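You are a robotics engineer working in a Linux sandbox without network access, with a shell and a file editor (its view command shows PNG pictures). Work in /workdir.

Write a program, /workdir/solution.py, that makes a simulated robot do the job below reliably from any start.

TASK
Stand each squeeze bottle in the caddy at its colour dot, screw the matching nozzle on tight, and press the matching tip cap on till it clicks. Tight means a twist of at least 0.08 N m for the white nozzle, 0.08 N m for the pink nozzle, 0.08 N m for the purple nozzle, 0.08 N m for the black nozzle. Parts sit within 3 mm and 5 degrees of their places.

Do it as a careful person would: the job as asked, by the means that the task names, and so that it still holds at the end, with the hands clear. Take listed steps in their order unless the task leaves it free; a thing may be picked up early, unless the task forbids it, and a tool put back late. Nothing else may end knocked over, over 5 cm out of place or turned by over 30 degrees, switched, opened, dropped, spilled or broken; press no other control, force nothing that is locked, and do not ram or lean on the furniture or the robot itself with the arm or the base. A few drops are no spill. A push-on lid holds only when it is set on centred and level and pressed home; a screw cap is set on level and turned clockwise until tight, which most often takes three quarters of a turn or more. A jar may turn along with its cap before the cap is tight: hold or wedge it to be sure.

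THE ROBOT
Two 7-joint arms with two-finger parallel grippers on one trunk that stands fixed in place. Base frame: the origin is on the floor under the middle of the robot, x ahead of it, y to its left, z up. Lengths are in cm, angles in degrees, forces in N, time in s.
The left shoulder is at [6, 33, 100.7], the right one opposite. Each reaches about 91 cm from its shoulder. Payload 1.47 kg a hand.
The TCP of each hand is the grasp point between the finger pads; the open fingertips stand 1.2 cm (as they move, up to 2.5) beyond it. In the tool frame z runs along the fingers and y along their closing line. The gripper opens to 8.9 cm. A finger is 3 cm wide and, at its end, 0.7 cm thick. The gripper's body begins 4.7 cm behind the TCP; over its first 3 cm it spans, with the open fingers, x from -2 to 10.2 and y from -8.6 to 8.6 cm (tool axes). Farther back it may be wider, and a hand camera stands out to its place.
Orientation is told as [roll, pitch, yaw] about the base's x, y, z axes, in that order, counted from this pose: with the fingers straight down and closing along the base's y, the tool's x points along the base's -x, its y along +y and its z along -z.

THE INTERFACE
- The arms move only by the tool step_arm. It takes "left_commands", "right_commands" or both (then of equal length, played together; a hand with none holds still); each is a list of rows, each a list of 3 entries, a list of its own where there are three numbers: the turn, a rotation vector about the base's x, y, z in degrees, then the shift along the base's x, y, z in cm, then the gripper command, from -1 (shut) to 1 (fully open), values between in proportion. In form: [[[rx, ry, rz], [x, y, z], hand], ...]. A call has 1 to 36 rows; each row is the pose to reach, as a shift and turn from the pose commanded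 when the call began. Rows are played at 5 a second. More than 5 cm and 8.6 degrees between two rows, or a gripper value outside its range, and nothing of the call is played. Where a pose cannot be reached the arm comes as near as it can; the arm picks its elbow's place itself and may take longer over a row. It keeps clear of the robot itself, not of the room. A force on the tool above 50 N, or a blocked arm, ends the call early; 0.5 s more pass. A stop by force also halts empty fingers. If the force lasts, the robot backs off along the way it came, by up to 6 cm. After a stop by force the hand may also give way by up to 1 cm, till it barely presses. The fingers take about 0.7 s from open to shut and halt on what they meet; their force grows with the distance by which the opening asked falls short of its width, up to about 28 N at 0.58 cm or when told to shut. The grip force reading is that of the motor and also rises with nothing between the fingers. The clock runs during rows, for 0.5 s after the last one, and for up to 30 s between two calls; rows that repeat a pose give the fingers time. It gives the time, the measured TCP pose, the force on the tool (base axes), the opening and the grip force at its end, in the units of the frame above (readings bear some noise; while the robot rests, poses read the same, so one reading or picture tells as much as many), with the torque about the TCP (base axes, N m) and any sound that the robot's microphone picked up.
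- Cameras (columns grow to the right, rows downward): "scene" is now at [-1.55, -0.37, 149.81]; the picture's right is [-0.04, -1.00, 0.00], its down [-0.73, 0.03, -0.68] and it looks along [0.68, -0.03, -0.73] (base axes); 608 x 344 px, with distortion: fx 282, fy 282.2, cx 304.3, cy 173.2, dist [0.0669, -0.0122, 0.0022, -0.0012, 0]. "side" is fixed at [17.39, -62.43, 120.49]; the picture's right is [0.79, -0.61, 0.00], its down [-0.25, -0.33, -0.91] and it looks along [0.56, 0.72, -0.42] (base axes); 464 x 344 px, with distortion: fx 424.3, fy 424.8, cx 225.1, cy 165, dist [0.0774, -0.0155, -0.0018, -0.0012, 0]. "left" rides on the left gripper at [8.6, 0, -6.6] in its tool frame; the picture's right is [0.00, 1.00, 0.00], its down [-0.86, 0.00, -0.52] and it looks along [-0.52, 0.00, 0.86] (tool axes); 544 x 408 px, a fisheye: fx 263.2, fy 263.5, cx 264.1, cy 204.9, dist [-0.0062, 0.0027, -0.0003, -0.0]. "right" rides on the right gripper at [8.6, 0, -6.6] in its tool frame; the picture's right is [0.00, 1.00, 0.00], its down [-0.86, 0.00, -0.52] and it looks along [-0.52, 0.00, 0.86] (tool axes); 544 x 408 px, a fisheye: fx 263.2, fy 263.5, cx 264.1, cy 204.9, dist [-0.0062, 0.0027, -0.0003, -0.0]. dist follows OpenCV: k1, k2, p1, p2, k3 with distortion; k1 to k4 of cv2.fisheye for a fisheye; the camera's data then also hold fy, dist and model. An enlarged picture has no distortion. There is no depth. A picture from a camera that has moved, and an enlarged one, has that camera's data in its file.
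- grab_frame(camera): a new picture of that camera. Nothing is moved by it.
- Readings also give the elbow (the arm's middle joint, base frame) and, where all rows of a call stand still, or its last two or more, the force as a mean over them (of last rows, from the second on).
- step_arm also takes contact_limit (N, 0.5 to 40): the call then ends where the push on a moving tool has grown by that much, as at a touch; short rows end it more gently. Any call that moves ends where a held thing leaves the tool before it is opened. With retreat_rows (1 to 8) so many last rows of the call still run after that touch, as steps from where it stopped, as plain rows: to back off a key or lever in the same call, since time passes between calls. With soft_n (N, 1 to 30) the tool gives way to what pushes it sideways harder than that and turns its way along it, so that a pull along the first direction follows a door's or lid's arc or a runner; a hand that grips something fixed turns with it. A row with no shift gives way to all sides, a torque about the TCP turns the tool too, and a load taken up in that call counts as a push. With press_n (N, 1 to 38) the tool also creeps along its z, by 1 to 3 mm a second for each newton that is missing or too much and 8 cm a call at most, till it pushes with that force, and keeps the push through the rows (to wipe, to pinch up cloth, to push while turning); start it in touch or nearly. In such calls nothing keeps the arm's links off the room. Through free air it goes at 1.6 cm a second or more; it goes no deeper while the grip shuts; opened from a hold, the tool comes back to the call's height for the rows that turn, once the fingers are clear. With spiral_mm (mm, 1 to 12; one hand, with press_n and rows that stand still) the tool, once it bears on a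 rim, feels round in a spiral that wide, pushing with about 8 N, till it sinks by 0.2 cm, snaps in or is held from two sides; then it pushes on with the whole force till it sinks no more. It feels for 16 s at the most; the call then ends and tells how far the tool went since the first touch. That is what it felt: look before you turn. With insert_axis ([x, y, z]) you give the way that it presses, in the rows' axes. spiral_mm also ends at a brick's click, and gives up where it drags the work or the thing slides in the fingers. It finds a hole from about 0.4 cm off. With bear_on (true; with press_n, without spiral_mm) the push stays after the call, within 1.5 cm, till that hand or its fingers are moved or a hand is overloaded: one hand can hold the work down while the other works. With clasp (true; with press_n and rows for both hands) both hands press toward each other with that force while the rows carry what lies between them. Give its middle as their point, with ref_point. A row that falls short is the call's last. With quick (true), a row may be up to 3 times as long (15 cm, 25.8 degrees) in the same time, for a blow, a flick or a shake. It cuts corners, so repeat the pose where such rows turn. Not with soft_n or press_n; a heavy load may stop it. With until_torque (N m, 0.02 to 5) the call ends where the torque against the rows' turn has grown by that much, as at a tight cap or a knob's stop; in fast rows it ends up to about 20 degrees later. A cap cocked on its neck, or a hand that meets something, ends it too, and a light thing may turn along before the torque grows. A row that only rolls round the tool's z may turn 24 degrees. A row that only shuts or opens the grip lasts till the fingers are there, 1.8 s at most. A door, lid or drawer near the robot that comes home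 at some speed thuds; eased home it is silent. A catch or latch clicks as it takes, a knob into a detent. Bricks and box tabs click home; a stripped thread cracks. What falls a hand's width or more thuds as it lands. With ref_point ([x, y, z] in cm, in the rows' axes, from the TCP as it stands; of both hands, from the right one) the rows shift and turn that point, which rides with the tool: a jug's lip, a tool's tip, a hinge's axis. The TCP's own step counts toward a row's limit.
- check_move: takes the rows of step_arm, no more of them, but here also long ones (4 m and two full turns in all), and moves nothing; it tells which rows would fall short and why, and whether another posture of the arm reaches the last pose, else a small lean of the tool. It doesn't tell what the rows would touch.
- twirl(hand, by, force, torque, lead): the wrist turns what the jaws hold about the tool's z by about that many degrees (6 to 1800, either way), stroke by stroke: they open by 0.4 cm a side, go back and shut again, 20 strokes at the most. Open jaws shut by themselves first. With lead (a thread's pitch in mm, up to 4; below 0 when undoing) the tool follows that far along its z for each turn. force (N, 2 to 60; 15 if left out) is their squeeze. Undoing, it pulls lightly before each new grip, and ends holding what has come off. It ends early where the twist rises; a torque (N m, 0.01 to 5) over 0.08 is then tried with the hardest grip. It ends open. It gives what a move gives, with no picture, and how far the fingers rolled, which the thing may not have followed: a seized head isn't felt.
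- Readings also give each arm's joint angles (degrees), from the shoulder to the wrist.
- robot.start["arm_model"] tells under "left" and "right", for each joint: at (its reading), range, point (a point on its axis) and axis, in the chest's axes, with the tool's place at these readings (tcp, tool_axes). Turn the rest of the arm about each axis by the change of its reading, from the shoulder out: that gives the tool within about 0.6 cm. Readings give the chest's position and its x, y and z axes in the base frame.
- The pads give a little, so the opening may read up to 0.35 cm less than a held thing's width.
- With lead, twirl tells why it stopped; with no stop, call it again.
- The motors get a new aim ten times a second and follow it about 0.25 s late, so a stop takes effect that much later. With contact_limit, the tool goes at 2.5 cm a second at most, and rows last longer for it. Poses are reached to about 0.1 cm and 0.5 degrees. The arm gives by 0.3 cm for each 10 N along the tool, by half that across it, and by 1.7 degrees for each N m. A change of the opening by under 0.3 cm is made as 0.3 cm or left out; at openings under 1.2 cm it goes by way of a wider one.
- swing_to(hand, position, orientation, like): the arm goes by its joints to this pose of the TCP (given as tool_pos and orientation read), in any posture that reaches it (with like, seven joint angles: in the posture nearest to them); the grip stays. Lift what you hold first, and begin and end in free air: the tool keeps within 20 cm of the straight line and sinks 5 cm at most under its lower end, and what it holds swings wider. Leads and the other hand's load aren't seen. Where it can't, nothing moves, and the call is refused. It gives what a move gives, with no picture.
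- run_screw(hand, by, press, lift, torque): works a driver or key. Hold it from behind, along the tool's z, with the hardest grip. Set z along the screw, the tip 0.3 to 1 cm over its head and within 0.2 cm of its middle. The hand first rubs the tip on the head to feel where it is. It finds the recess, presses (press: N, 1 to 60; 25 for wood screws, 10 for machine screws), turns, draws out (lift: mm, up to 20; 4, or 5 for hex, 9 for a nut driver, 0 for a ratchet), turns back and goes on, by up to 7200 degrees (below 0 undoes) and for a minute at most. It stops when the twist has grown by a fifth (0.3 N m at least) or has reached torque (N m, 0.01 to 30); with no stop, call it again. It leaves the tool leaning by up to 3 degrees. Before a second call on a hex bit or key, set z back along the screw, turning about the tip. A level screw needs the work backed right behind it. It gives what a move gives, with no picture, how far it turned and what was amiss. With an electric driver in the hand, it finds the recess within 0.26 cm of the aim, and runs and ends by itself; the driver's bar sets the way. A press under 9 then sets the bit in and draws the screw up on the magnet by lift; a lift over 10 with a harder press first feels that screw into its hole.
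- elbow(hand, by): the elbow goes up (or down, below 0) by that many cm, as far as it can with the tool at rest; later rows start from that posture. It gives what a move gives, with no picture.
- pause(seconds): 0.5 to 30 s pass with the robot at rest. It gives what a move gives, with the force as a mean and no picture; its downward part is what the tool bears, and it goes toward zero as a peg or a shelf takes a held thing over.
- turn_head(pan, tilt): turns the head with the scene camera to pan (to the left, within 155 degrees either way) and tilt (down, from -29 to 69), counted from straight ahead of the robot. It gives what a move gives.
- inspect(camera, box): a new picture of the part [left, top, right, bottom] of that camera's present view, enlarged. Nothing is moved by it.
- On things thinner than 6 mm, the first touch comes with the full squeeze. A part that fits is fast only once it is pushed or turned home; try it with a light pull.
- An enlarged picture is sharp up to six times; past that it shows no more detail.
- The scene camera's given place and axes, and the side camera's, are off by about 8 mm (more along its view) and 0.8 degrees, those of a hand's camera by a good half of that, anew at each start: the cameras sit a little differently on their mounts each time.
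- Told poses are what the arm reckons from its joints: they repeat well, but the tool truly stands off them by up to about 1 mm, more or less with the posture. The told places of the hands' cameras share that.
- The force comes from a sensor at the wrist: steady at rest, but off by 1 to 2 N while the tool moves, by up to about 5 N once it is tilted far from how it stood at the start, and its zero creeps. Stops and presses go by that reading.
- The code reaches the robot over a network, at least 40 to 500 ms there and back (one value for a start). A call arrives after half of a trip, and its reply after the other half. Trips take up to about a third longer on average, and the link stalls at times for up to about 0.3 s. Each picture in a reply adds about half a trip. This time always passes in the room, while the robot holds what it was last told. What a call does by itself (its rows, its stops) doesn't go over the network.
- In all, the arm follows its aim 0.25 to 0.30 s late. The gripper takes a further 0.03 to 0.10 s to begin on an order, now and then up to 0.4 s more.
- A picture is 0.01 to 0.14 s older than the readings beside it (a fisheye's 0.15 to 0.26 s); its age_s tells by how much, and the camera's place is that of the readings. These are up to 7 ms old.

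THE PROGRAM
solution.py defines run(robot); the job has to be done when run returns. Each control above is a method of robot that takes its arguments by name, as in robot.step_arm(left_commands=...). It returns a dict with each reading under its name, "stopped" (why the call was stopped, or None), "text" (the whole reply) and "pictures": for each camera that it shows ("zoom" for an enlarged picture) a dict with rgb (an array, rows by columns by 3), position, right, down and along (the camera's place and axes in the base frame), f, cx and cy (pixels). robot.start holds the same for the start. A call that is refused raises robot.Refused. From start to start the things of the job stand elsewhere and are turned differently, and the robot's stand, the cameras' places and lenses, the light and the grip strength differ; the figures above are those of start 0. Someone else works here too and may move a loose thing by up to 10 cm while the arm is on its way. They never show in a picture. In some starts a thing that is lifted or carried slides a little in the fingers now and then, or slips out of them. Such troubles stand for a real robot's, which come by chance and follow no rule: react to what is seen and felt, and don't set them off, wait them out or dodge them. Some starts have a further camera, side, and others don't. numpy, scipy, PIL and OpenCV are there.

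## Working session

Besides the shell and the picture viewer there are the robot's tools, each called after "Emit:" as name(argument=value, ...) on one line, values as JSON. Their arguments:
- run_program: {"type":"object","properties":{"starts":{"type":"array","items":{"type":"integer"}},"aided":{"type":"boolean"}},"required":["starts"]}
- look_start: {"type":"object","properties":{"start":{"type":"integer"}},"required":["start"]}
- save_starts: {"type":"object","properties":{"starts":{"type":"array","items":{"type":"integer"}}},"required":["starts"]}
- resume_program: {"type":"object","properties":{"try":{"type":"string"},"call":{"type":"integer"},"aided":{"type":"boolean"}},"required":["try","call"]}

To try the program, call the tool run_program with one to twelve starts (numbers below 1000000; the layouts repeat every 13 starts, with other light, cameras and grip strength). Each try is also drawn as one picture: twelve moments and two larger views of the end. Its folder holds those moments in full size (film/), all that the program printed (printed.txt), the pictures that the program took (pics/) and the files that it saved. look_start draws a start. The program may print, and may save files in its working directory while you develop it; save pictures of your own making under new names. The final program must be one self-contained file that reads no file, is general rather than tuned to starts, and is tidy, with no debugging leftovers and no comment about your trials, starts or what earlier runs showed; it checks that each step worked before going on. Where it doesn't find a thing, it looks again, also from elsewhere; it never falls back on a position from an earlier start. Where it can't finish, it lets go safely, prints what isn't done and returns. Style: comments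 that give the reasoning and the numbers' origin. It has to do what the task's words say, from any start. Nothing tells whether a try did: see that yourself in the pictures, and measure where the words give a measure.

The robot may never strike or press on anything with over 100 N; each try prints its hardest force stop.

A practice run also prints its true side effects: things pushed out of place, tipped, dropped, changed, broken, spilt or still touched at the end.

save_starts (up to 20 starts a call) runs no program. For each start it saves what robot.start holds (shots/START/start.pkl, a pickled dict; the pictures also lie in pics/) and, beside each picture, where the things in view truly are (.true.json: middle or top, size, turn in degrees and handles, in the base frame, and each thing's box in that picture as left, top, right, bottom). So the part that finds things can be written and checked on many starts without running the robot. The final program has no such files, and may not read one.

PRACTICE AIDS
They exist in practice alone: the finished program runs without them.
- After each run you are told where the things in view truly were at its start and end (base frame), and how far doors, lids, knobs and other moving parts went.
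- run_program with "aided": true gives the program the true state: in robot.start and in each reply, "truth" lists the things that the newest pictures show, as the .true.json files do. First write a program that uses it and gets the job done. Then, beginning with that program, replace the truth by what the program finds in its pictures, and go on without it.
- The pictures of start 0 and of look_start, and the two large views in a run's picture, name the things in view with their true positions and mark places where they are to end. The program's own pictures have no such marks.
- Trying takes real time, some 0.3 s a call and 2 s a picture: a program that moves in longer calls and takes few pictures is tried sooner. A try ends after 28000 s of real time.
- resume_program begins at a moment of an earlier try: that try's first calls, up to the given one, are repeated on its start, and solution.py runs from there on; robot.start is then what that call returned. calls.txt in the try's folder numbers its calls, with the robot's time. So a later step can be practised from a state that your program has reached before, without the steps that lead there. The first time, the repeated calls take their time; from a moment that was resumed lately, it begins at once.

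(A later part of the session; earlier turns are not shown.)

Emit:
run_program(starts=[141,142,143,144,145,146,147,148,149,150,151,152])

```text
start 141: the program ran to its end; ended at 1581 s after 914 calls; force stops 0; side effects: none; picture: runs/021_start141/film.png
truly, at the start (base frame, cm): bottle caddy middle [76.9, 4.3, 75.6], turned -99.0 degrees; white squeeze bottle middle [59.9, -5.1, 77.8], turned -175.0 degrees; pink squeeze bottle middle [75.1, 24.2, 77.8], turned 101.0 degrees; purple squeeze bottle middle [73.0, -14.1, 77.8], turned -156.0 degrees; black squeeze bottle middle [67.9, 26.5, 77.8], turned 160.0 degrees; white nozzle middle [65.5, 3.0, 75.3], turned -69.0 degrees; white tip cap middle [53.9, -0.2, 74.7], turned 105.0 degrees; pink nozzle middle [67.1, -9.1, 75.3], turned -87.0 degrees; pink tip cap middle [57.5, 18.2, 74.8], turned -177.0 degrees; purple nozzle middle [55.3, 10.6, 75.7], turned 150.0 degrees; purple tip cap middle [61.1, 5.5, 74.7], turned -119.0 degrees; black nozzle middle [61.9, 14.7, 75.3], turned 117.0 degrees; black tip cap middle [59.8, 1.0, 74.7], turned -138.0 degrees; green dosing cup middle [54.2, -26.4, 76.0], turned 180.0 degrees; green dosing cup middle [54.2, -33.0, 76.0], turned 180.0 degrees; green dosing cup middle [54.2, -19.8, 76.0], turned 180.0 degrees
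truly, at the end (base frame, cm): bottle caddy middle [76.9, 4.3, 75.6], turned -99.0 degrees; white squeeze bottle middle [79.1, 13.1, 78.6], turned 169.0 degrees; pink squeeze bottle middle [78.1, 7.2, 78.6], turned 80.0 degrees; purple squeeze bottle middle [77.1, 1.2, 78.6], turned 169.0 degrees; black squeeze bottle middle [76.2, -4.7, 78.6], turned 80.0 degrees; white nozzle middle [79.1, 13.1, 83.0], turned 19.0 degrees; white tip cap middle [79.1, 13.1, 84.5], turned 159.0 degrees; pink nozzle middle [78.1, 7.2, 83.0], turned 71.0 degrees; pink tip cap middle [78.1, 7.2, 84.5], turned 175.0 degrees; purple nozzle middle [77.1, 1.2, 83.0], turned -56.0 degrees; purple tip cap middle [77.1, 1.2, 84.5], turned 170.0 degrees; black nozzle middle [76.2, -4.7, 83.0], turned -24.0 degrees; black tip cap middle [76.2, -4.7, 84.5], turned 104.0 degrees; label card middle [62.0, 53.0, 91.1], turned -90.0 degrees; green dosing cup middle [54.2, -46.2, 76.0], turned 180.0 degrees; green dosing cup middle [54.2, -39.6, 76.0], turned 180.0 degrees
purple bottle: in place
white bottle: in place
pink bottle: in place
black bottle: in place
purple nozzle: in place
purple nozzle: turned by 908 degrees, to a twist of 0.30 N m
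white nozzle: in place
white nozzle: turned by 912 degrees, to a twist of 0.26 N m
trouble: the jaws shut to 0.00 cm, which is not a nozzle's width
black nozzle: in place
black nozzle: turned by 914 degrees, to a twist of 0.39 N m
trouble: the nozzle is no longer between the fingers
pink nozzle: in place
pink nozzle: turned by 912 degrees, to a twist of 0.35 N m
pink tip cap: in place
purple tip cap: in place
trouble: the tip cap is no longer between the fingers
white tip cap: in place
black tip cap: in place
white: done
pink: done
purple: done
black: done

start 142: the program ran to its end; ended at 1223 s after 754 calls; force stops 0; side effects: none; picture: runs/021_start142/film.png
truly, at the start (base frame, cm): bottle caddy middle [78.0, 5.9, 75.6], turned -96.0 degrees; white squeeze bottle middle [74.2, -10.7, 77.8], turned 171.0 degrees; pink squeeze bottle middle [65.2, 24.2, 77.8], turned 3.0 degrees; purple squeeze bottle middle [66.6, -17.1, 77.8], turned -112.0 degrees; black squeeze bottle middle [57.6, 11.3, 77.8], turned 79.0 degrees; white nozzle middle [65.6, -5.3, 75.3], turned -102.0 degrees; white tip cap middle [58.8, -7.4, 74.7], turned 52.0 degrees; pink nozzle middle [58.1, -2.0, 75.3], turned -73.0 degrees; pink tip cap middle [51.9, 10.4, 74.7], turned 53.0 degrees; purple nozzle middle [67.5, 12.4, 75.7], turned -144.0 degrees; purple tip cap middle [54.4, -10.2, 74.7], turned 63.0 degrees; black nozzle middle [64.0, 4.3, 75.3], turned 10.0 degrees; black tip cap middle [50.8, 6.8, 74.7], turned 57.0 degrees; green dosing cup middle [54.2, -24.8, 76.0], turned 180.0 degrees; green dosing cup middle [54.2, -31.4, 76.0], turned 180.0 degrees; green dosing cup middle [54.2, -38.0, 76.0], turned 180.0 degrees
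truly, at the end (base frame, cm): bottle caddy middle [78.0, 5.9, 75.6], turned -96.0 degrees; white squeeze bottle middle [79.6, 14.8, 78.6], turned 172.0 degrees; pink squeeze bottle middle [79.0, 8.8, 78.6], turned -98.0 degrees; purple squeeze bottle middle [78.4, 2.8, 78.6], turned -98.0 degrees; black squeeze bottle middle [77.8, -3.1, 78.6], turned 82.0 degrees; white nozzle middle [79.6, 14.8, 83.0], turned 7.0 degrees; white tip cap middle [79.6, 14.8, 84.5], turned -154.0 degrees; pink nozzle middle [79.0, 8.8, 83.0], turned 6.0 degrees; pink tip cap middle [79.0, 8.8, 84.5], turned -155.0 degrees; purple nozzle middle [78.4, 2.8, 83.0], turned 12.0 degrees; purple tip cap middle [78.4, 2.8, 84.5], turned -170.0 degrees; black nozzle middle [77.8, -3.1, 83.0], turned -23.0 degrees; black tip cap middle [77.8, -3.1, 84.5], turned 174.0 degrees; label card middle [62.0, 48.0, 91.1], turned -90.0 degrees; green dosing cup middle [54.2, -51.2, 76.0], turned 180.0 degrees; green dosing cup middle [54.2, -44.6, 76.0], turned 180.0 degrees
truly, parts that move: top sink unit drawer slides from 0 (shut) to 475 (open) mm: 0 at the start, 0 to 0 on the way, 0 at the end
purple bottle: in place
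black bottle: in place
white bottle: in place
pink bottle: in place
purple nozzle: in place
purple nozzle: turned by 909 degrees, to a twist of 0.26 N m
pink nozzle: in place
pink nozzle: turned by 920 degrees, to a twist of 0.25 N m
white nozzle: in place
white nozzle: turned by 907 degrees, to a twist of 0.26 N m
black nozzle: in place
black nozzle: turned by 919 degrees, to a twist of 0.19 N m
purple tip cap: in place
black tip cap: in place
pink tip cap: in place
white tip cap: in place
white: done
pink: done
purple: done
black: done

start 143: the program ran to its end; ended at 1271 s after 830 calls; force stops 0; side effects: none; picture: runs/021_start143/film.png
truly, at the start (base frame, cm): bottle caddy middle [80.0, 0.0, 75.6], turned -82.0 degrees; white squeeze bottle middle [70.5, -9.7, 77.8], turned -172.0 degrees; pink squeeze bottle middle [70.6, -2.0, 77.8], turned -103.0 degrees; purple squeeze bottle middle [61.8, -23.6, 77.8], turned -7.0 degrees; black squeeze bottle middle [53.5, 14.8, 77.8], turned 90.0 degrees; white nozzle middle [71.0, -15.1, 75.7], turned 179.0 degrees; white tip cap middle [59.2, -6.5, 74.7], turned 108.0 degrees; pink nozzle middle [60.0, -11.7, 75.3], turned -81.0 degrees; pink tip cap middle [62.4, 1.7, 74.7], turned 167.0 degrees; purple nozzle middle [71.2, 17.2, 75.3], turned 170.0 degrees; purple tip cap middle [49.0, -23.2, 74.7], turned -96.0 degrees; black nozzle middle [62.6, 10.5, 75.3], turned 48.0 degrees; black tip cap middle [50.4, -8.1, 74.7], turned -90.0 degrees; green dosing cup middle [54.2, -29.8, 76.0], turned 180.0 degrees; green dosing cup middle [54.2, -36.4, 76.0], turned 180.0 degrees; green dosing cup middle [54.2, -43.0, 76.0], turned 180.0 degrees
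truly, at the end (base frame, cm): bottle caddy middle [80.0, 0.0, 75.6], turned -82.0 degrees; white squeeze bottle middle [79.5, 9.0, 78.6], turned -174.0 degrees; pink squeeze bottle middle [80.3, 3.1, 78.6], turned -83.0 degrees; purple squeeze bottle middle [81.2, -2.9, 78.6], turned 7.0 degrees; black squeeze bottle middle [82.0, -8.8, 78.6], turned 97.0 degrees; white nozzle middle [79.5, 9.0, 83.0], turned 11.0 degrees; white tip cap middle [79.5, 9.0, 84.5], turned -171.0 degrees; pink nozzle middle [80.3, 3.1, 83.0], turned 22.0 degrees; pink tip cap middle [80.3, 3.1, 84.5], turned -173.0 degrees; purple nozzle middle [81.2, -2.9, 83.0], turned 8.0 degrees; purple tip cap middle [81.2, -2.9, 84.5], turned -172.0 degrees; black nozzle middle [82.0, -8.8, 83.0], turned -7.0 degrees; black tip cap middle [82.0, -8.8, 84.5], turned 173.0 degrees; label card middle [62.0, 43.0, 91.1], turned -90.0 degrees; green dosing cup middle [54.2, -49.6, 76.0], turned 180.0 degrees; green dosing cup middle [54.2, -43.0, 76.0], turned 180.0 degrees
truly, parts that move: top sink unit drawer slides from 0 (shut) to 475 (open) mm: 0 at the start, 0 to 0 on the way, 0 at the end
pink bottle: in place
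white bottle: in place
purple bottle: in place
black bottle: in place
trouble: the white nozzle is not where it was
white nozzle: in place
white nozzle: turned by 925 degrees, to a twist of 0.47 N m
black nozzle: in place
black nozzle: turned by 914 degrees, to a twist of 0.24 N m
pink nozzle: in place
pink nozzle: turned by 908 degrees, to a twist of 0.32 N m
purple nozzle: in place
purple nozzle: turned by 910 degrees, to a twist of 0.25 N m
white tip cap: in place
black tip cap: in place
purple tip cap: in place
pink tip cap: in place
white: done
pink: done
purple: done
black: done

start 144: the program ran to its end; ended at 1375 s after 927 calls; force stops 0; side effects: none; picture: runs/021_start144/film.png
truly, at the start (base frame, cm): bottle caddy middle [79.2, 10.0, 75.6], turned -87.0 degrees; white squeeze bottle middle [56.7, -8.3, 77.8], turned 100.0 degrees; pink squeeze bottle middle [68.8, 25.6, 77.8], turned 0.0 degrees; purple squeeze bottle middle [67.5, -7.9, 77.8], turned 105.0 degrees; black squeeze bottle middle [53.9, 25.8, 77.8], turned 36.0 degrees; white nozzle middle [69.8, 2.8, 75.3], turned -133.0 degrees; white tip cap middle [59.1, 28.6, 74.7], turned 97.0 degrees; pink nozzle middle [59.5, 2.1, 75.3], turned -177.0 degrees; pink tip cap middle [59.7, 7.8, 74.7], turned -106.0 degrees; purple nozzle middle [66.4, 18.1, 75.3], turned 153.0 degrees; purple tip cap middle [54.8, -2.1, 74.7], turned 36.0 degrees; black nozzle middle [70.6, 10.3, 75.3], turned -60.0 degrees; black tip cap middle [57.3, 12.2, 74.7], turned -98.0 degrees; green dosing cup middle [54.2, -14.8, 76.0], turned -180.0 degrees; green dosing cup middle [54.2, -21.4, 76.0], turned -180.0 degrees; green dosing cup middle [54.2, -28.0, 76.0], turned -180.0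 degrees
truly, at the end (base frame, cm): bottle caddy middle [79.2, 10.0, 75.6], turned -87.0 degrees; white squeeze bottle middle [79.5, 19.1, 78.6], turned 90.0 degrees; pink squeeze bottle middle [79.8, 13.1, 78.6], turned 2.0 degrees; purple squeeze bottle middle [80.1, 7.1, 78.6], turned 91.0 degrees; black squeeze bottle middle [80.4, 1.1, 78.6], turned 1.0 degrees; white nozzle middle [79.5, 19.1, 83.0], turned 1.0 degrees; white tip cap middle [76.9, 18.3, 77.8], turned 12.0 degrees; pink nozzle middle [79.8, 13.1, 83.0], turned 17.0 degrees; pink tip cap middle [79.8, 13.1, 84.5], turned -178.0 degrees; purple nozzle middle [80.1, 7.1, 83.0], turned -47.0 degrees; purple tip cap middle [80.1, 7.1, 84.5], turned -150.0 degrees; black nozzle middle [80.4, 1.1, 83.0], turned 1.0 degrees; black tip cap middle [80.4, 1.1, 84.5], turned 167.0 degrees; label card middle [62.0, 58.0, 91.1], turned -90.0 degrees; green dosing cup middle [54.2, -41.2, 76.0], turned -180.0 degrees; green dosing cup middle [54.2, -34.6, 76.0], turned -180.0 degrees
truly, parts that move: top sink unit drawer slides from 0 (shut) to 475 (open) mm: 0 at the start, 0 to 0 on the way, 0 at the end
black bottle: in place
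white bottle: in place
purple bottle: in place
pink bottle: in place
black nozzle: in place
black nozzle: turned by 908 degrees, to a twist of 0.25 N m
trouble: the nozzle is no longer between the fingers
pink nozzle: in place
pink nozzle: turned by 918 degrees, to a twist of 0.24 N m
white nozzle: in place
white nozzle: turned by 910 degrees, to a twist of 0.23 N m
purple nozzle: moved to where it can be taken
purple nozzle: in place
purple nozzle: turned by 909 degrees, to a twist of 0.26 N m
pink tip cap: in place
black tip cap: in place
purple tip cap: in place
trouble: the tip cap is no longer between the fingers
trouble: no white tip cap is in sight
trouble: no white tip cap is in sight
trouble: no white tip cap is in sight
trouble: no white tip cap is in sight
trouble: no white tip cap is in sight
trouble: no white tip cap is in sight
trouble: no white tip cap is in sight
trouble: no white tip cap is in sight
trouble: no white tip cap is in sight
white: NOT DONE: tip cap pressed on
pink: done
purple: done
black: done

start 145: the program ran to its end; ended at 1109 s after 761 calls; force stops 0; side effects: none; picture: runs/021_start145/film.png
truly, at the start (base frame, cm): bottle caddy middle [78.8, 9.7, 75.6], turned -86.0 degrees; white squeeze bottle middle [55.6, -3.1, 77.8], turned -63.0 degrees; pink squeeze bottle middle [77.2, 32.7, 77.8], turned -156.0 degrees; purple squeeze bottle middle [67.5, -0.4, 77.8], turned 13.0 degrees; black squeeze bottle middle [70.7, 34.3, 77.8], turned -16.0 degrees; white nozzle middle [70.7, 16.3, 75.3], turned 86.0 degrees; white tip cap middle [63.0, 15.2, 74.7], turned -4.0 degrees; pink nozzle middle [63.1, 5.1, 75.3], turned -90.0 degrees; pink tip cap middle [56.0, 20.8, 74.7], turned -3.0 degrees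; purple nozzle middle [65.9, 26.1, 75.3], turned -170.0 degrees; purple tip cap middle [51.9, 12.0, 74.7], turned 56.0 degrees; black nozzle middle [70.0, 8.3, 75.3], turned 16.0 degrees; black tip cap middle [52.9, 6.7, 74.7], turned -161.0 degrees; green dosing cup middle [54.2, -14.8, 76.0], turned 180.0 degrees; green dosing cup middle [54.2, -21.4, 76.0], turned 180.0 degrees; green dosing cup middle [54.2, -28.0, 76.0], turned 180.0 degrees
truly, at the end (base frame, cm): bottle caddy middle [78.9, 9.7, 75.6], turned -86.0 degrees; white squeeze bottle middle [79.0, 18.7, 78.6], turned -88.0 degrees; pink squeeze bottle middle [79.4, 12.7, 78.6], turned -178.0 degrees; purple squeeze bottle middle [79.8, 6.7, 78.6], turned 2.0 degrees; black squeeze bottle middle [80.3, 0.8, 78.6], turned -86.0 degrees; white nozzle middle [79.0, 18.7, 83.0], turned 1.0 degrees; white tip cap middle [79.0, 18.7, 84.5], turned -122.0 degrees; pink nozzle middle [79.4, 12.7, 83.0], turned 18.0 degrees; pink tip cap middle [79.4, 12.7, 84.5], turned -160.0 degrees; purple nozzle middle [79.8, 6.7, 83.0], turned 1.0 degrees; purple tip cap middle [79.8, 6.7, 84.5], turned -160.0 degrees; black nozzle middle [72.6, 17.6, 75.0], turned 74.0 degrees; black tip cap middle [52.9, 6.7, 74.7], turned -161.0 degrees; label card middle [62.0, 58.0, 91.1], turned -90.0 degrees; green dosing cup middle [54.2, -41.2, 76.0], turned 180.0 degrees; green dosing cup middle [54.2, -34.6, 76.0], turned 180.0 degrees
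truly, parts that move: top sink unit drawer slides from 0 (shut) to 475 (open) mm: 0 at the start, 0 to 0 on the way, 0 at the end
purple bottle: in place
black bottle: in place
white bottle: in place
pink bottle: in place
pink nozzle: in place
pink nozzle: turned by 910 degrees, to a twist of 0.38 N m
purple nozzle: in place
purple nozzle: turned by 907 degrees, to a twist of 0.37 N m
white nozzle: in place
white nozzle: turned by 913 degrees, to a twist of 0.26 N m
trouble: the nozzle is no longer between the fingers
trouble: no black nozzle is within reach
trouble: no black nozzle is within reach
trouble: no black nozzle is within reach
trouble: no black nozzle is within reach
purple tip cap: in place
trouble: the jaws shut to 0.00 cm, which is not a tip cap's width
pink tip cap: in place
white tip cap: in place
trouble: no black nozzle is within reach
trouble: no black nozzle is within reach
trouble: no black nozzle is within reach
trouble: no black nozzle is within reach
trouble: no black nozzle is within reach
white: done
pink: done
purple: done
black: NOT DONE: nozzle screwed tight, tip cap pressed on

start 146: the program ran to its end; ended at 1249 s after 741 calls; force stops 0; side effects: none; picture: runs/021_start146/film.png
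truly, at the start (base frame, cm): bottle caddy middle [80.6, 17.7, 75.6], turned -86.0 degrees; white squeeze bottle middle [61.8, 8.8, 77.8], turned -176.0 degrees; pink squeeze bottle middle [73.7, 37.6, 77.8], turned -4.0 degrees; purple squeeze bottle middle [68.4, -1.9, 77.8], turned 67.0 degrees; black squeeze bottle middle [71.1, 24.0, 77.8], turned -92.0 degrees; white nozzle middle [71.4, 18.1, 75.7], turned 174.0 degrees; white tip cap middle [60.0, 23.6, 74.7], turned 22.0 degrees; pink nozzle middle [64.7, 16.5, 75.3], turned 68.0 degrees; pink tip cap middle [57.2, 37.1, 74.7], turned -140.0 degrees; purple nozzle middle [60.3, 30.0, 75.3], turned 1.0 degrees; purple tip cap middle [65.7, 4.2, 74.7], turned -86.0 degrees; black nozzle middle [55.4, 22.2, 75.3], turned 88.0 degrees; black tip cap middle [58.3, 3.4, 74.8], turned 173.0 degrees; green dosing cup middle [54.2, -9.8, 76.0], turned 180.0 degrees; green dosing cup middle [54.2, -16.4, 76.0], turned 180.0 degrees; green dosing cup middle [54.2, -23.0, 76.0], turned 180.0 degrees
truly, at the end (base frame, cm): bottle caddy middle [80.6, 17.6, 75.6], turned -86.0 degrees; white squeeze bottle middle [80.7, 26.7, 78.6], turned -178.0 degrees; pink squeeze bottle middle [81.1, 20.7, 78.6], turned -88.0 degrees; purple squeeze bottle middle [81.5, 14.7, 78.6], turned 92.0 degrees; black squeeze bottle middle [81.9, 8.7, 78.6], turned -88.0 degrees; white nozzle middle [80.7, 26.7, 83.0], turned -19.0 degrees; white tip cap middle [80.7, 26.7, 84.5], turned -146.0 degrees; pink nozzle middle [81.1, 20.7, 83.0], turned 2.0 degrees; pink tip cap middle [81.1, 20.7, 84.5], turned -160.0 degrees; purple nozzle middle [81.5, 14.7, 83.0], turned 1.0 degrees; purple tip cap middle [81.5, 14.7, 84.5], turned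 -160.0 degrees; black nozzle middle [81.9, 8.7, 83.0], turned -14.0 degrees; black tip cap middle [81.9, 8.7, 84.5], turned 176.0 degrees; label card middle [62.0, 63.0, 91.1], turned -90.0 degrees; green dosing cup middle [54.2, -36.2, 76.0], turned 180.0 degrees; green dosing cup middle [54.2, -29.6, 76.0], turned 180.0 degrees
truly, parts that move: top sink unit drawer slides from 0 (shut) to 475 (open) mm: 0 at the start, 0 to 0 on the way, 0 at the end
white bottle: in place
purple bottle: in place
black bottle: in place
pink bottle: in place
white nozzle: in place
white nozzle: turned by 907 degrees, to a twist of 0.43 N m
pink nozzle: in place
pink nozzle: turned by 912 degrees, to a twist of 0.24 N m
purple nozzle: in place
purple nozzle: turned by 904 degrees, to a twist of 0.23 N m
black nozzle: in place
black nozzle: turned by 908 degrees, to a twist of 0.24 N m
black tip cap: in place
white tip cap: in place
purple tip cap: in place
pink tip cap: in place
white: done
pink: done
purple: done
black: done

start 147: the program ran to its end; ended at 1403 s after 778 calls; force stops 0; side effects: none; picture: runs/021_start147/film.png
truly, at the start (base frame, cm): bottle caddy middle [81.8, 4.3, 75.6], turned -91.0 degrees; white squeeze bottle middle [58.5, -18.1, 77.8], turned 128.0 degrees; pink squeeze bottle middle [70.8, 12.9, 77.8], turned -99.0 degrees; purple squeeze bottle middle [71.4, -16.5, 77.8], turned -40.0 degrees; black squeeze bottle middle [71.6, 21.5, 77.8], turned -7.0 degrees; white nozzle middle [73.9, -5.7, 75.3], turned 175.0 degrees; white tip cap middle [70.1, -1.6, 74.8], turned -159.0 degrees; pink nozzle middle [64.3, -7.0, 75.3], turned 4.0 degrees; pink tip cap middle [60.1, 9.7, 74.7], turned -23.0 degrees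; purple nozzle middle [65.8, 17.2, 75.3], turned -94.0 degrees; purple tip cap middle [66.0, -0.3, 74.7], turned -18.0 degrees; black nozzle middle [71.4, 3.6, 75.3], turned -115.0 degrees; black tip cap middle [60.5, -11.5, 74.7], turned -66.0 degrees; green dosing cup middle [59.2, -24.8, 76.0], turned 180.0 degrees; green dosing cup middle [59.2, -31.4, 76.0], turned 180.0 degrees; green dosing cup middle [59.2, -38.0, 76.0], turned 180.0 degrees
truly, at the end (base frame, cm): bottle caddy middle [81.8, 4.4, 75.6], turned -91.0 degrees; white squeeze bottle middle [82.8, 13.3, 78.6], turned 177.0 degrees; pink squeeze bottle middle [82.6, 7.3, 78.6], turned -93.0 degrees; purple squeeze bottle middle [82.5, 1.3, 78.6], turned -3.0 degrees; black squeeze bottle middle [82.3, -4.7, 78.6], turned -92.0 degrees; white nozzle middle [82.8, 13.3, 83.0], turned -6.0 degrees; white tip cap middle [82.8, 13.3, 84.5], turned -160.0 degrees; pink nozzle middle [82.6, 7.3, 83.0], turned -3.0 degrees; pink tip cap middle [82.6, 7.3, 84.5], turned -166.0 degrees; purple nozzle middle [82.5, 1.3, 83.0], turned 11.0 degrees; purple tip cap middle [82.5, 1.3, 84.5], turned -165.0 degrees; black nozzle middle [82.3, -4.7, 83.0], turned 6.0 degrees; black tip cap middle [82.3, -4.7, 84.5], turned 178.0 degrees; label card middle [67.0, 48.0, 91.1], turned -90.0 degrees; green dosing cup middle [59.2, -51.2, 76.0], turned 180.0 degrees; green dosing cup middle [59.2, -44.6, 76.0], turned 180.0 degrees
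truly, parts that move: top sink unit drawer slides from 0 (shut) to 475 (open) mm: 0 at the start, 0 to 0 on the way, 0 at the end
purple bottle: in place
pink bottle: in place
white bottle: in place
black bottle: in place
pink nozzle: in place
pink nozzle: turned by 907 degrees, to a twist of 0.26 N m
trouble: the purple nozzle is not where it was
black nozzle: in place
black nozzle: turned by 908 degrees, to a twist of 0.30 N m
white nozzle: in place
white nozzle: turned by 906 degrees, to a twist of 0.28 N m
purple nozzle: moved to where it can be taken
purple nozzle: in place
purple nozzle: turned by 907 degrees, to a twist of 0.29 N m
white tip cap: in place
purple tip cap: in place
pink tip cap: in place
black tip cap: in place
white: done
pink: done
purple: done
black: done

start 148: the program ran to its end; ended at 1362 s after 777 calls; force stops 0; side effects: none; picture: runs/021_start148/film.png
truly, at the start (base frame, cm): bottle caddy middle [76.7, 5.0, 75.6], turned -86.0 degrees; white squeeze bottle middle [67.6, -4.3, 77.8], turned -92.0 degrees; pink squeeze bottle middle [76.5, 26.2, 77.8], turned 168.0 degrees; purple squeeze bottle middle [64.4, -14.1, 77.8], turned 17.0 degrees; black squeeze bottle middle [58.9, 25.4, 77.8], turned 154.0 degrees; white nozzle middle [59.8, 9.3, 75.7], turned 171.0 degrees; white tip cap middle [54.7, 5.9, 74.7], turned -25.0 degrees; pink nozzle middle [59.4, 3.4, 75.7], turned 170.0 degrees; pink tip cap middle [64.5, 22.8, 74.7], turned -149.0 degrees; purple nozzle middle [60.4, 15.8, 75.3], turned 83.0 degrees; purple tip cap middle [57.1, -3.7, 74.7], turned -52.0 degrees; black nozzle middle [67.9, 12.4, 75.3], turned 110.0 degrees; black tip cap middle [53.5, 2.1, 74.7], turned -1.0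 degrees; green dosing cup middle [54.2, -19.8, 76.0], turned 180.0 degrees; green dosing cup middle [54.2, -26.4, 76.0], turned 180.0 degrees; green dosing cup middle [54.2, -33.0, 76.0], turned 180.0 degrees
truly, at the end (base frame, cm): bottle caddy middle [76.7, 5.1, 75.6], turned -86.0 degrees; white squeeze bottle middle [76.8, 14.1, 78.6], turned -87.0 degrees; pink squeeze bottle middle [77.2, 8.1, 78.6], turned 93.0 degrees; purple squeeze bottle middle [77.7, 2.1, 78.6], turned 93.0 degrees; black squeeze bottle middle [78.1, -3.9, 78.6], turned 93.0 degrees; white nozzle middle [76.8, 14.1, 83.0], turned -6.0 degrees; white tip cap middle [76.8, 14.1, 84.5], turned -177.0 degrees; pink nozzle middle [77.2, 8.1, 83.0], turned -9.0 degrees; pink tip cap middle [77.2, 8.1, 84.5], turned -161.0 degrees; purple nozzle middle [77.7, 2.1, 83.0], turned -12.0 degrees; purple tip cap middle [77.7, 2.1, 84.5], turned -174.0 degrees; black nozzle middle [78.1, -3.9, 83.0], turned 3.0 degrees; black tip cap middle [78.1, -3.9, 84.5], turned -176.0 degrees; label card middle [62.0, 53.0, 91.1], turned -90.0 degrees; green dosing cup middle [54.2, -46.2, 76.0], turned 180.0 degrees; green dosing cup middle [54.2, -39.6, 76.0], turned 180.0 degrees
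truly, parts that move: top sink unit drawer slides from 0 (shut) to 475 (open) mm: 0 at the start, 0 to 0 on the way, 0 at the end
white bottle: in place
purple bottle: in place
black bottle: in place
pink bottle: in place
pink nozzle: in place
pink nozzle: turned by 909 degrees, to a twist of 0.20 N m
white nozzle: in place
white nozzle: turned by 908 degrees, to a twist of 0.35 N m
black nozzle: in place
black nozzle: turned by 904 degrees, to a twist of 0.26 N m
purple nozzle: in place
purple nozzle: turned by 905 degrees, to a twist of 0.27 N m
black tip cap: in place
purple tip cap: in place
pink tip cap: in place
trouble: the white tip cap points another way than it seemed
white tip cap: in place
white: done
pink: done
purple: done
black: done

start 149: the program ran to its end; ended at 1246 s after 796 calls; force stops 0; side effects: none; picture: runs/021_start149/film.png
truly, at the start (base frame, cm): bottle caddy middle [77.3, -3.1, 75.6], turned -91.0 degrees; white squeeze bottle middle [66.7, -16.2, 77.8], turned -86.0 degrees; pink squeeze bottle middle [74.3, 14.9, 77.8], turned 104.0 degrees; purple squeeze bottle middle [76.3, -24.2, 77.8], turned -115.0 degrees; black squeeze bottle middle [62.6, 15.1, 77.8], turned 136.0 degrees; white nozzle middle [66.7, -8.7, 75.3], turned 156.0 degrees; white tip cap middle [57.4, -8.0, 74.7], turned -92.0 degrees; pink nozzle middle [62.0, -22.6, 75.3], turned -98.0 degrees; pink tip cap middle [60.2, 2.9, 74.7], turned -98.0 degrees; purple nozzle middle [61.5, 8.0, 75.3], turned -31.0 degrees; purple tip cap middle [51.2, -17.1, 74.7], turned -146.0 degrees; black nozzle middle [69.4, 2.5, 75.3], turned 50.0 degrees; black tip cap middle [54.0, 0.0, 74.7], turned -156.0 degrees; green dosing cup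 middle [54.2, -29.8, 76.0], turned 180.0 degrees; green dosing cup middle [54.2, -36.4, 76.0], turned 180.0 degrees; label card middle [62.0, 43.0, 91.1], turned -90.0 degrees
truly, at the end (base frame, cm): bottle caddy middle [77.4, -3.1, 75.6], turned -91.0 degrees; white squeeze bottle middle [78.3, 5.9, 78.6], turned -92.0 degrees; pink squeeze bottle middle [78.2, -0.1, 78.6], turned 88.0 degrees; purple squeeze bottle middle [78.1, -6.1, 78.6], turned -93.0 degrees; black squeeze bottle middle [78.0, -12.2, 78.6], turned 87.0 degrees; white nozzle middle [78.3, 5.9, 83.0], turned -10.0 degrees; white tip cap middle [78.3, 5.9, 84.5], turned 151.0 degrees; pink nozzle middle [78.2, -0.1, 83.0], turned 12.0 degrees; pink tip cap middle [78.2, -0.1, 84.5], turned 163.0 degrees; purple nozzle middle [78.1, -6.1, 83.0], turned 15.0 degrees; purple tip cap middle [78.1, -6.1, 84.5], turned 178.0 degrees; black nozzle middle [78.0, -12.2, 83.0], turned -3.0 degrees; black tip cap middle [78.0, -12.2, 84.5], turned 178.0 degrees; label card middle [62.0, 43.0, 91.1], turned -90.0 degrees; green dosing cup middle [54.2, -49.6, 76.0], turned 180.0 degrees; green dosing cup middle [54.2, -43.0, 76.0], turned 180.0 degrees
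truly, parts that move: top sink unit drawer slides from 0 (shut) to 475 (open) mm: 0 at the start, 0 to 0 on the way, 0 at the end
purple bottle: in place
trouble: the bottle is no longer between the fingers
white bottle: in place
black bottle: in place
pink bottle: in place
black nozzle: in place
black nozzle: turned by 905 degrees, to a twist of 0.25 N m
pink nozzle: in place
pink nozzle: turned by 916 degrees, to a twist of 0.34 N m
purple nozzle: in place
purple nozzle: turned by 915 degrees, to a twist of 0.28 N m
white nozzle: in place
white nozzle: turned by 908 degrees, to a twist of 0.23 N m
white tip cap: in place
pink tip cap: in place
purple tip cap: in place
black tip cap: in place
white: done
pink: done
purple: done
black: done

start 150: the program ran to its end; ended at 1553 s after 811 calls; force stops 0; side effects: none; picture: runs/021_start150/film.png
truly, at the start (base frame, cm): bottle caddy middle [79.5, -3.2, 75.6], turned -97.0 degrees; white squeeze bottle middle [65.4, -15.5, 77.8], turned -82.0 degrees; pink squeeze bottle middle [67.3, 4.2, 77.8], turned 70.0 degrees; purple squeeze bottle middle [65.8, -23.5, 77.8], turned 158.0 degrees; black squeeze bottle middle [58.7, 16.9, 77.8], turned 153.0 degrees; white nozzle middle [69.5, -2.4, 75.3], turned -80.0 degrees; white tip cap middle [52.3, 2.6, 74.8], turned -171.0 degrees; pink nozzle middle [57.3, -17.7, 75.3], turned 98.0 degrees; pink tip cap middle [54.5, -2.1, 74.7], turned -163.0 degrees; purple nozzle middle [64.7, 11.2, 75.3], turned -96.0 degrees; purple tip cap middle [58.4, -1.1, 74.7], turned 136.0 degrees; black nozzle middle [61.6, -6.5, 75.3], turned 40.0 degrees; black tip cap middle [53.0, 6.6, 74.7], turned -98.0 degrees; green dosing cup middle [54.2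, -29.8, 76.0], turned 180.0 degrees; label card middle [62.0, 43.0, 91.1], turned -90.0 degrees; green dosing cup middle [54.2, -36.4, 76.0], turned 180.0 degrees
truly, at the end (base frame, cm): bottle caddy middle [79.5, -3.2, 75.6], turned -97.0 degrees; white squeeze bottle middle [81.5, 5.6, 78.6], turned -97.0 degrees; pink squeeze bottle middle [80.7, -0.3, 78.6], turned 83.0 degrees; purple squeeze bottle middle [79.9, -6.2, 78.6], turned 170.0 degrees; black squeeze bottle middle [79.1, -12.2, 78.6], turned 80.0 degrees; white nozzle middle [81.5, 5.6, 83.0], turned 25.0 degrees; white tip cap middle [81.5, 5.6, 84.5], turned -162.0 degrees; pink nozzle middle [80.7, -0.3, 83.0], turned -7.0 degrees; pink tip cap middle [80.7, -0.3, 84.5], turned 147.0 degrees; purple nozzle middle [79.9, -6.2, 83.0], turned -9.0 degrees; purple tip cap middle [79.9, -6.2, 84.5], turned 159.0 degrees; black nozzle middle [79.1, -12.2, 83.0], turned -172.0 degrees; black tip cap middle [79.1, -12.2, 84.5], turned -154.0 degrees; label card middle [62.0, 43.0, 91.1], turned -90.0 degrees; green dosing cup middle [54.2, -49.6, 76.0], turned 180.0 degrees; green dosing cup middle [54.2, -43.0, 76.0], turned 180.0 degrees
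truly, parts that move: top sink unit drawer slides from 0 (shut) to 475 (open) mm: 0 at the start, 0 to 0 on the way, 0 at the end
pink bottle: in place
purple bottle: in place
black bottle: in place
white bottle: in place
white nozzle: in place
white nozzle: turned by 908 degrees, to a twist of 0.36 N m
purple nozzle: in place
purple nozzle: turned by 909 degrees, to a twist of 0.37 N m
trouble: the nozzle is no longer between the fingers
pink nozzle: in place
pink nozzle: turned by 907 degrees, to a twist of 0.42 N m
black nozzle: in place
black nozzle: turned by 907 degrees, to a twist of 0.23 N m
white tip cap: in place
trouble: the jaws shut to 0.00 cm, which is not a tip cap's width
black tip cap: in place
purple tip cap: in place
pink tip cap: in place
white: done
pink: done
purple: done
black: done

start 151: the program ran to its end; ended at 1395 s after 742 calls; force stops 0; side effects: none; picture: runs/021_start151/film.png
truly, at the start (base frame, cm): bottle caddy middle [82.7, 4.0, 75.6], turned -81.0 degrees; white squeeze bottle middle [66.4, 0.3, 77.8], turned -6.0 degrees; pink squeeze bottle middle [76.9, 28.1, 77.8], turned 81.0 degrees; purple squeeze bottle middle [72.0, -14.6, 77.8], turned -129.0 degrees; black squeeze bottle middle [70.4, 26.6, 77.8], turned -29.0 degrees; white nozzle middle [71.7, 5.9, 75.3], turned 35.0 degrees; white tip cap middle [60.9, 13.3, 74.7], turned 133.0 degrees; pink nozzle middle [72.9, -5.8, 75.3], turned 82.0 degrees; pink tip cap middle [58.5, 7.1, 74.7], turned 0.0 degrees; purple nozzle middle [67.4, 17.7, 75.3], turned -23.0 degrees; purple tip cap middle [60.2, -8.2, 74.7], turned 68.0 degrees; black nozzle middle [66.4, 12.0, 75.3], turned -161.0 degrees; black tip cap middle [63.8, 5.1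, 74.7], turned -10.0 degrees; green dosing cup middle [59.2, -19.8, 76.0], turned 180.0 degrees; green dosing cup middle [59.2, -26.4, 76.0], turned 180.0 degrees; green dosing cup middle [59.2, -33.0, 76.0], turned 180.0 degrees
truly, at the end (base frame, cm): bottle caddy middle [82.7, 4.0, 75.6], turned -81.0 degrees; white squeeze bottle middle [82.1, 13.0, 78.6], turned 7.0 degrees; pink squeeze bottle middle [83.0, 7.1, 78.6], turned 7.0 degrees; purple squeeze bottle middle [83.9, 1.2, 78.6], turned -82.0 degrees; black squeeze bottle middle [84.9, -4.7, 78.6], turned -83.0 degrees; white nozzle middle [82.1, 13.0, 83.0], turned 6.0 degrees; white tip cap middle [82.1, 13.0, 84.5], turned -156.0 degrees; pink nozzle middle [83.0, 7.1, 83.0], turned 8.0 degrees; pink tip cap middle [83.0, 7.1, 84.5], turned -170.0 degrees; purple nozzle middle [83.9, 1.2, 83.0], turned 9.0 degrees; purple tip cap middle [83.9, 1.2, 84.5], turned -169.0 degrees; black nozzle middle [84.9, -4.7, 83.0], turned -7.0 degrees; black tip cap middle [84.9, -4.7, 84.5], turned 172.0 degrees; label card middle [67.0, 53.0, 91.1], turned -90.0 degrees; green dosing cup middle [59.2, -46.2, 76.0], turned 180.0 degrees; green dosing cup middle [59.2, -39.6, 76.0], turned 180.0 degrees
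truly, parts that move: top sink unit drawer slides from 0 (shut) to 475 (open) mm: 0 at the start, 0 to 0 on the way, 0 at the end
purple bottle: in place
white bottle: in place
pink bottle: in place
black bottle: in place
pink nozzle: in place
pink nozzle: turned by 910 degrees, to a twist of 0.23 N m
purple nozzle: in place
purple nozzle: turned by 910 degrees, to a twist of 0.31 N m
white nozzle: in place
white nozzle: turned by 909 degrees, to a twist of 0.23 N m
black nozzle: in place
black nozzle: turned by 908 degrees, to a twist of 0.43 N m
black tip cap: in place
purple tip cap: in place
white tip cap: in place
pink tip cap: in place
the purple tip cap is not clearly seen in its place
white: done
pink: done
purple: done
black: done

start 152: the program ran to its end; ended at 1415 s after 774 calls; force stops 0; side effects: none; picture: runs/021_start152/film.png
truly, at the start (base frame, cm): bottle caddy middle [78.6, 5.9, 75.6], turned -97.0 degrees; white squeeze bottle middle [62.4, -14.9, 77.8], turned -105.0 degrees; pink squeeze bottle middle [73.4, 28.6, 77.8], turned 3.0 degrees; purple squeeze bottle middle [67.5, -7.4, 77.8], turned 11.0 degrees; black squeeze bottle middle [69.5, 12.9, 77.8], turned -176.0 degrees; white nozzle middle [67.8, -0.6, 75.3], turned -68.0 degrees; white tip cap middle [54.4, 10.7, 74.8], turned 153.0 degrees; pink nozzle middle [62.5, -0.3, 75.3], turned 74.0 degrees; pink tip cap middle [58.6, 27.7, 74.7], turned 40.0 degrees; purple nozzle middle [60.0, 16.3, 75.3], turned 146.0 degrees; purple tip cap middle [60.3, -7.6, 74.7], turned 121.0 degrees; black nozzle middle [61.0, 8.0, 75.3], turned -147.0 degrees; black tip cap middle [54.2, 7.4, 74.7], turned 167.0 degrees; green dosing cup middle [54.2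, -19.8, 76.0], turned -180.0 degrees; label card middle [62.0, 53.0, 91.1], turned -90.0 degrees; green dosing cup middle [54.2, -26.4, 76.0], turned -180.0 degrees
truly, at the end (base frame, cm): bottle caddy middle [78.6, 5.9, 75.6], turned -97.0 degrees; white squeeze bottle middle [80.5, 14.7, 78.6], turned -99.0 degrees; pink squeeze bottle middle [79.7, 8.8, 78.6], turned -99.0 degrees; purple squeeze bottle middle [79.0, 2.8, 78.6], turned -8.0 degrees; black squeeze bottle middle [78.2, -3.2, 78.6], turned 171.0 degrees; white nozzle middle [80.5, 14.7, 83.0], turned -9.0 degrees; white tip cap middle [80.5, 14.7, 84.5], turned 115.0 degrees; pink nozzle middle [79.7, 8.8, 83.0], turned -9.0 degrees; pink tip cap middle [79.7, 8.8, 84.5], turned -149.0 degrees; purple nozzle middle [79.0, 2.8, 83.0], turned -8.0 degrees; purple tip cap middle [79.0, 2.8, 84.5], turned -171.0 degrees; black nozzle middle [78.2, -3.2, 83.0], turned -8.0 degrees; black tip cap middle [78.2, -3.2, 84.5], turned -172.0 degrees; label card middle [62.0, 53.0, 91.1], turned -90.0 degrees; green dosing cup middle [54.2, -46.2, 76.0], turned -180.0 degrees; green dosing cup middle [54.2, -39.6, 76.0], turned -180.0 degrees
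truly, parts that move: top sink unit drawer slides from 0 (shut) to 475 (open) mm: 0 at the start, 0 to 0 on the way, 0 at the end
black bottle: in place
purple bottle: in place
white bottle: in place
pink bottle: in place
white nozzle: in place
white nozzle: turned by 907 degrees, to a twist of 0.24 N m
black nozzle: in place
black nozzle: turned by 906 degrees, to a twist of 0.24 N m
pink nozzle: in place
pink nozzle: turned by 905 degrees, to a twist of 0.36 N m
purple nozzle: in place
purple nozzle: turned by 906 degrees, to a twist of 0.26 N m
white tip cap: in place
purple tip cap: in place
black tip cap: in place
pink tip cap: moved to where it can be taken
pink tip cap: in place
white: done
pink: done
purple: done
black: done
```

```bash
cd /workdir && cp -r src /tmp/src_021 && cp solution.py /tmp/solution_021.py; ls runs/021_start144 runs/021_start144/film; ls runs/021_start144/pics | wc -l; ls runs/021_start144/pics | tail -30; cat ev.py; cat lib.py | head -60
```

```text
runs/021_start144:
calls.txt
film
film.png
pics
printed.txt
solution.py

runs/021_start144/film:
00_0s.png
01_44s.png
02_85s.png
03_136s.png
04_211s.png
05_328s.png
06_458s.png
07_627s.png
08_779s.png
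09_962s.png
10_1126s.png
11_1375s.png
548
971_zoom.json
971_zoom.png
972_zoom.json
972_zoom.png
976_zoom.json
976_zoom.png
977_zoom.json
977_zoom.png
978_zoom.json
978_zoom.png
979_zoom.json
979_zoom.png
980_zoom.json
980_zoom.png
981_zoom.json
981_zoom.png
982_zoom.json
982_zoom.png
983_zoom.json
983_zoom.png
984_zoom.json
984_zoom.png
985_zoom.json
985_zoom.png
986_zoom.json
986_zoom.png
987_zoom.json
987_zoom.png
988_zoom.json
988_zoom.png
exec(open('/workdir/lib.py').read())
def load(run):
    global EV,RUN,CALLS; RUN=run; EV=pickle.load(open(f'/workdir/runs/{run}/ev.pkl','rb')); CALLS={e[1]:e for e in EV if e[0]=='call'}; return EV
def state(n): return [e[3] for e in EV if e[0]=='state' and e[1]<=n][-1]
KINDS={k.name:k for k in (BOTTLE,NOZZLE,CAP)}
def scene_at(n):
    st=state(n); sc=Scene(); vars(sc).update(st['scene']); sc.built={c:[(KINDS[k],T) for k,T in p] for c,p in st['built'].items()}
    if 'loose' in st: sc.loose={(KINDS[k],c):T for (k,c),T in st['loose'].items()}; sc.other=np.unpackbits(st['other']).reshape(MAP_CELLS)>0
    return sc,{h:Kinematics(st['start'],h) for h in ('left','right')},st
def view(n):
    views=[e for e in EV if e[0]=='view']; k=[e[1] for e in views].index(n); e=views[k]
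    f=sorted(glob.glob(f'/workdir/runs/{RUN}/pics/*_zoom.png'),key=lambda f:int(f.split('/')[-1].split('_')[0]))[k][:-4]
    p=json.load(open(f+'.json')); p['rgb']=np.array(Image.open(f+'.png').convert('RGB'))
    v=View(p,e[2]); v.T,v.width,v.hand,v.truth=e[3:7]; v.n=n; return v
def qs(n,h): return np.array(CALLS[n][4][h+'_joint angles'])
def fits(a=0,b=1e9): return [e for e in EV if e[0]=='fit' and a<=e[1]<=b]
SH={'caddy':CADDY_MARKS,**{k:v.shape for k,v in KINDS.items()}}
def drawfit(e,s=1,gamma=.7):
    n,scr=e[7][-1]; return draw(view(n),[(e[5],SH[e[3]],[(a,[Piece(p) for p in ps]) for a,ps in scr])],s,gamma)

def surveys(): return [e[1] for e in EV if e[0]=='mosaic']
def redo(n):
    """scene just after the survey pictures ending at call n"""
    sc,kins,st=scene_at(n); a,b=view(n-1),view(n); v,shown=mosaic([a,b]); y=v.eye[1]; v.truth=a.truth+b.truth
    wood=np.median(v.smooth[(np.abs(MAP_X-63)<9)&(np.abs(MAP_Y-y)<12)],axis=0)
    sc.update(v,wood,~shown|covered(v,[(a.T,finger_shape(a.width)+knuckles(a.width))])); return sc,v,wood
def above(sc,v):
    im=(255*(v.rgb.clip(0,255)/255)**.8).astype(np.uint8).copy(); im[sc.blind]//=3
    for b in sc.litter:
        box=cv2.boxPoints(((b[0],b[1]),(2*b[3],2*b[4]),b[2])); cv2.polylines(im,[((box-MAP)/CELL)[:,::-1].round().astype(np.int32)],True,(255,0,0) if b[6]>78 else (0,160,0))
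    for (k,c),T in sc.loose.items(): cv2.drawContours(im,cv2.findContours(silhouette(v,T,k.shape),0,1)[0],-1,(0,255,255))
    return im[::-1,::-1]
def maskim(sc,v):
    im=np.zeros_like(v.rgb,np.uint8); im[sc.foreign]=(90,90,0)
    for c,col in zip(COLOURS,((255,255,255),(255,80,160),(150,60,255),(0,140,255))): im[sc.masks[c]]=col
    return im
import pickle, glob, json, time, sys
from PIL import Image
for f in sorted(glob.glob('/workdir/src/[a-v]_*.py')): exec(compile(open(f).read(),f,'exec'))
np.set_printoptions(precision=2,suppress=True,linewidth=170)
import dev
def told(p): return pose(np.array([p['right'],p['down'],p['along']]).T,p['position'])
def draw(view,items,s=1,gamma=1.0):
    im=(255*(view.rgb/255)**gamma).astype(np.uint8); im=cv2.resize(im,None,fx=s,fy=s,interpolation=cv2.INTER_CUBIC)
    for T,shape,screens,*col in items:
        p,n=outline(view,T,shape,screens); uv=view.project(apply(T,p))
        for u,v in ((uv+.5)*s-.5).round().astype(int): im[v:v+1+(s>1),u:u+1+(s>1)]=col[0] if col else (0,255,0)
    return im
def sheet(ims,out,cols=3,texts=None,size=None):
    if size: ims=[cv2.resize(i,(size,size*i.shape[0]//i.shape[1]),interpolation=cv2.INTER_AREA) for i in ims]
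    h=max(i.shape[0] for i in ims); w=max(i.shape[1] for i in ims)
    M=np.zeros((h*-(-len(ims)//cols),w*min(cols,len(ims)),3),np.uint8)
    for k,i in enumerate(ims):
        y,x=k//cols*h,k%cols*w; M[y:y+i.shape[0],x:x+i.shape[1]]=i
        if texts: cv2.putText(M,texts[k],(x+3,y+13),0,0.42,(255,255,0),1,cv2.LINE_AA)
    Image.fromarray(M).save(out)
from scipy import optimize
def outline_idx(view,T,shape,screens=(),step=5):
    out=[];base=np.r_[0,np.cumsum([len(p.points) for p in shape])]; A=[];B=[];S=[];Nn=[]
    for k,piece in enumerate(shape):
        uv=view.project(apply(T,piece.points)); loop=cv2.convexHull(uv.astype(np.float32),returnPoints=False)[:,0]
        sides=uv[np.roll(loop,-1)]-uv[loop]; ends=np.r_[0,np.cumsum(np.linalg.norm(sides,axis=1))]
        s=np.arange(step/2,ends[-1],step); i=np.searchsorted(ends,s)-1
        A+=[base[k]+loop[i]];B+=[base[k]+np.roll(loop,-1)[i]];S+=[(s-ends[i])/(ends[i+1]-ends[i])];Nn+=[unit(sides[i])[:,::-1]*[1,-1]]
    A,B,S,Nn=np.concatenate(A),np.concatenate(B),np.concatenate(S)[:,None],np.vstack(Nn)
    P=np.vstack([p.points for p in shape]); world=apply(T,P[A]*(1-S)+P[B]*S); seen=view.shows(view.project(world))
    for at,pieces in [(T,shape),*screens]:
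        back=np.linalg.inv(at); eye,there=apply(back,view.eye),apply(back,world)
        for piece in pieces: seen[seen]=~piece.hides(eye,there[seen])
    return A[seen],B[seen],S[seen],Nn[seen]
def bundle(build,g,sig,obs,Ts,tsig,slacks=(8,6,4,3,2,2,1.5,1.5)):
    """obs: (pose index, view, arg, screens); build(g,arg)->list of point arrays"""
    g=np.array(g,float); g0=g.copy(); ng=len(g); Ts=list(Ts); sig=np.array(sig,float)
    for slack in slacks:
        H=np.diag(np.r_[1/sig**2,np.tile(1/np.array(tsig,float)**2,len(Ts))]); b=np.zeros(len(H)); b[:ng]=(g0-g)/sig**2; ws=[];rs=[]
        for k,view,arg,screens in obs:
            T=Ts[k]; A,B,S,Nn=outline_idx(view,T,[Piece(p) for p in build(g,arg)],screens)
            def uvs(g,T):
                P=np.vstack(build(g,arg)); return view.project(apply(T,P[A]*(1-S)+P[B]*S))
            uv=uvs(g,T); J=[np.sum((uvs(g+d,T)-uv)*Nn,1)*1e3 for d in np.eye(ng)*1e-3]
            J+=[np.sum((uvs(g,shifted(turned(T,d[3:],T[:3,3]),d[:3]))-uv)*Nn,1)*1e3 for d in np.eye(6)*1e-3]
            J=np.array(J).T; clear,where=edges_across(view,uv,Nn,int(3*slack)+2)
            W=clear*np.exp(-.5*(where/slack)**2); w=W.max(1); m=where[np.arange(len(J)),W.argmax(1)]
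            ix=np.r_[np.arange(ng),ng+6*k+np.arange(6)]; H[np.ix_(ix,ix)]+=(J.T*w)@J; b[ix]+=J.T@(w*m); ws+=[w];rs+=[m]
        x=np.linalg.solve(H,b); g+=x[:ng]
        Ts=[shifted(turned(T,d[3:],T[:3,3]),d[:3]) for T,d in zip(Ts,x[ng:].reshape(-1,6))]
        w=np.concatenate(ws);r=np.concatenate(rs)
    print('score',w.mean().round(3),'rms',np.sqrt((w*r*r).sum()/w.sum()).round(2))
    return g,np.sqrt(np.diag(np.linalg.inv(H)))[:ng],Ts
```

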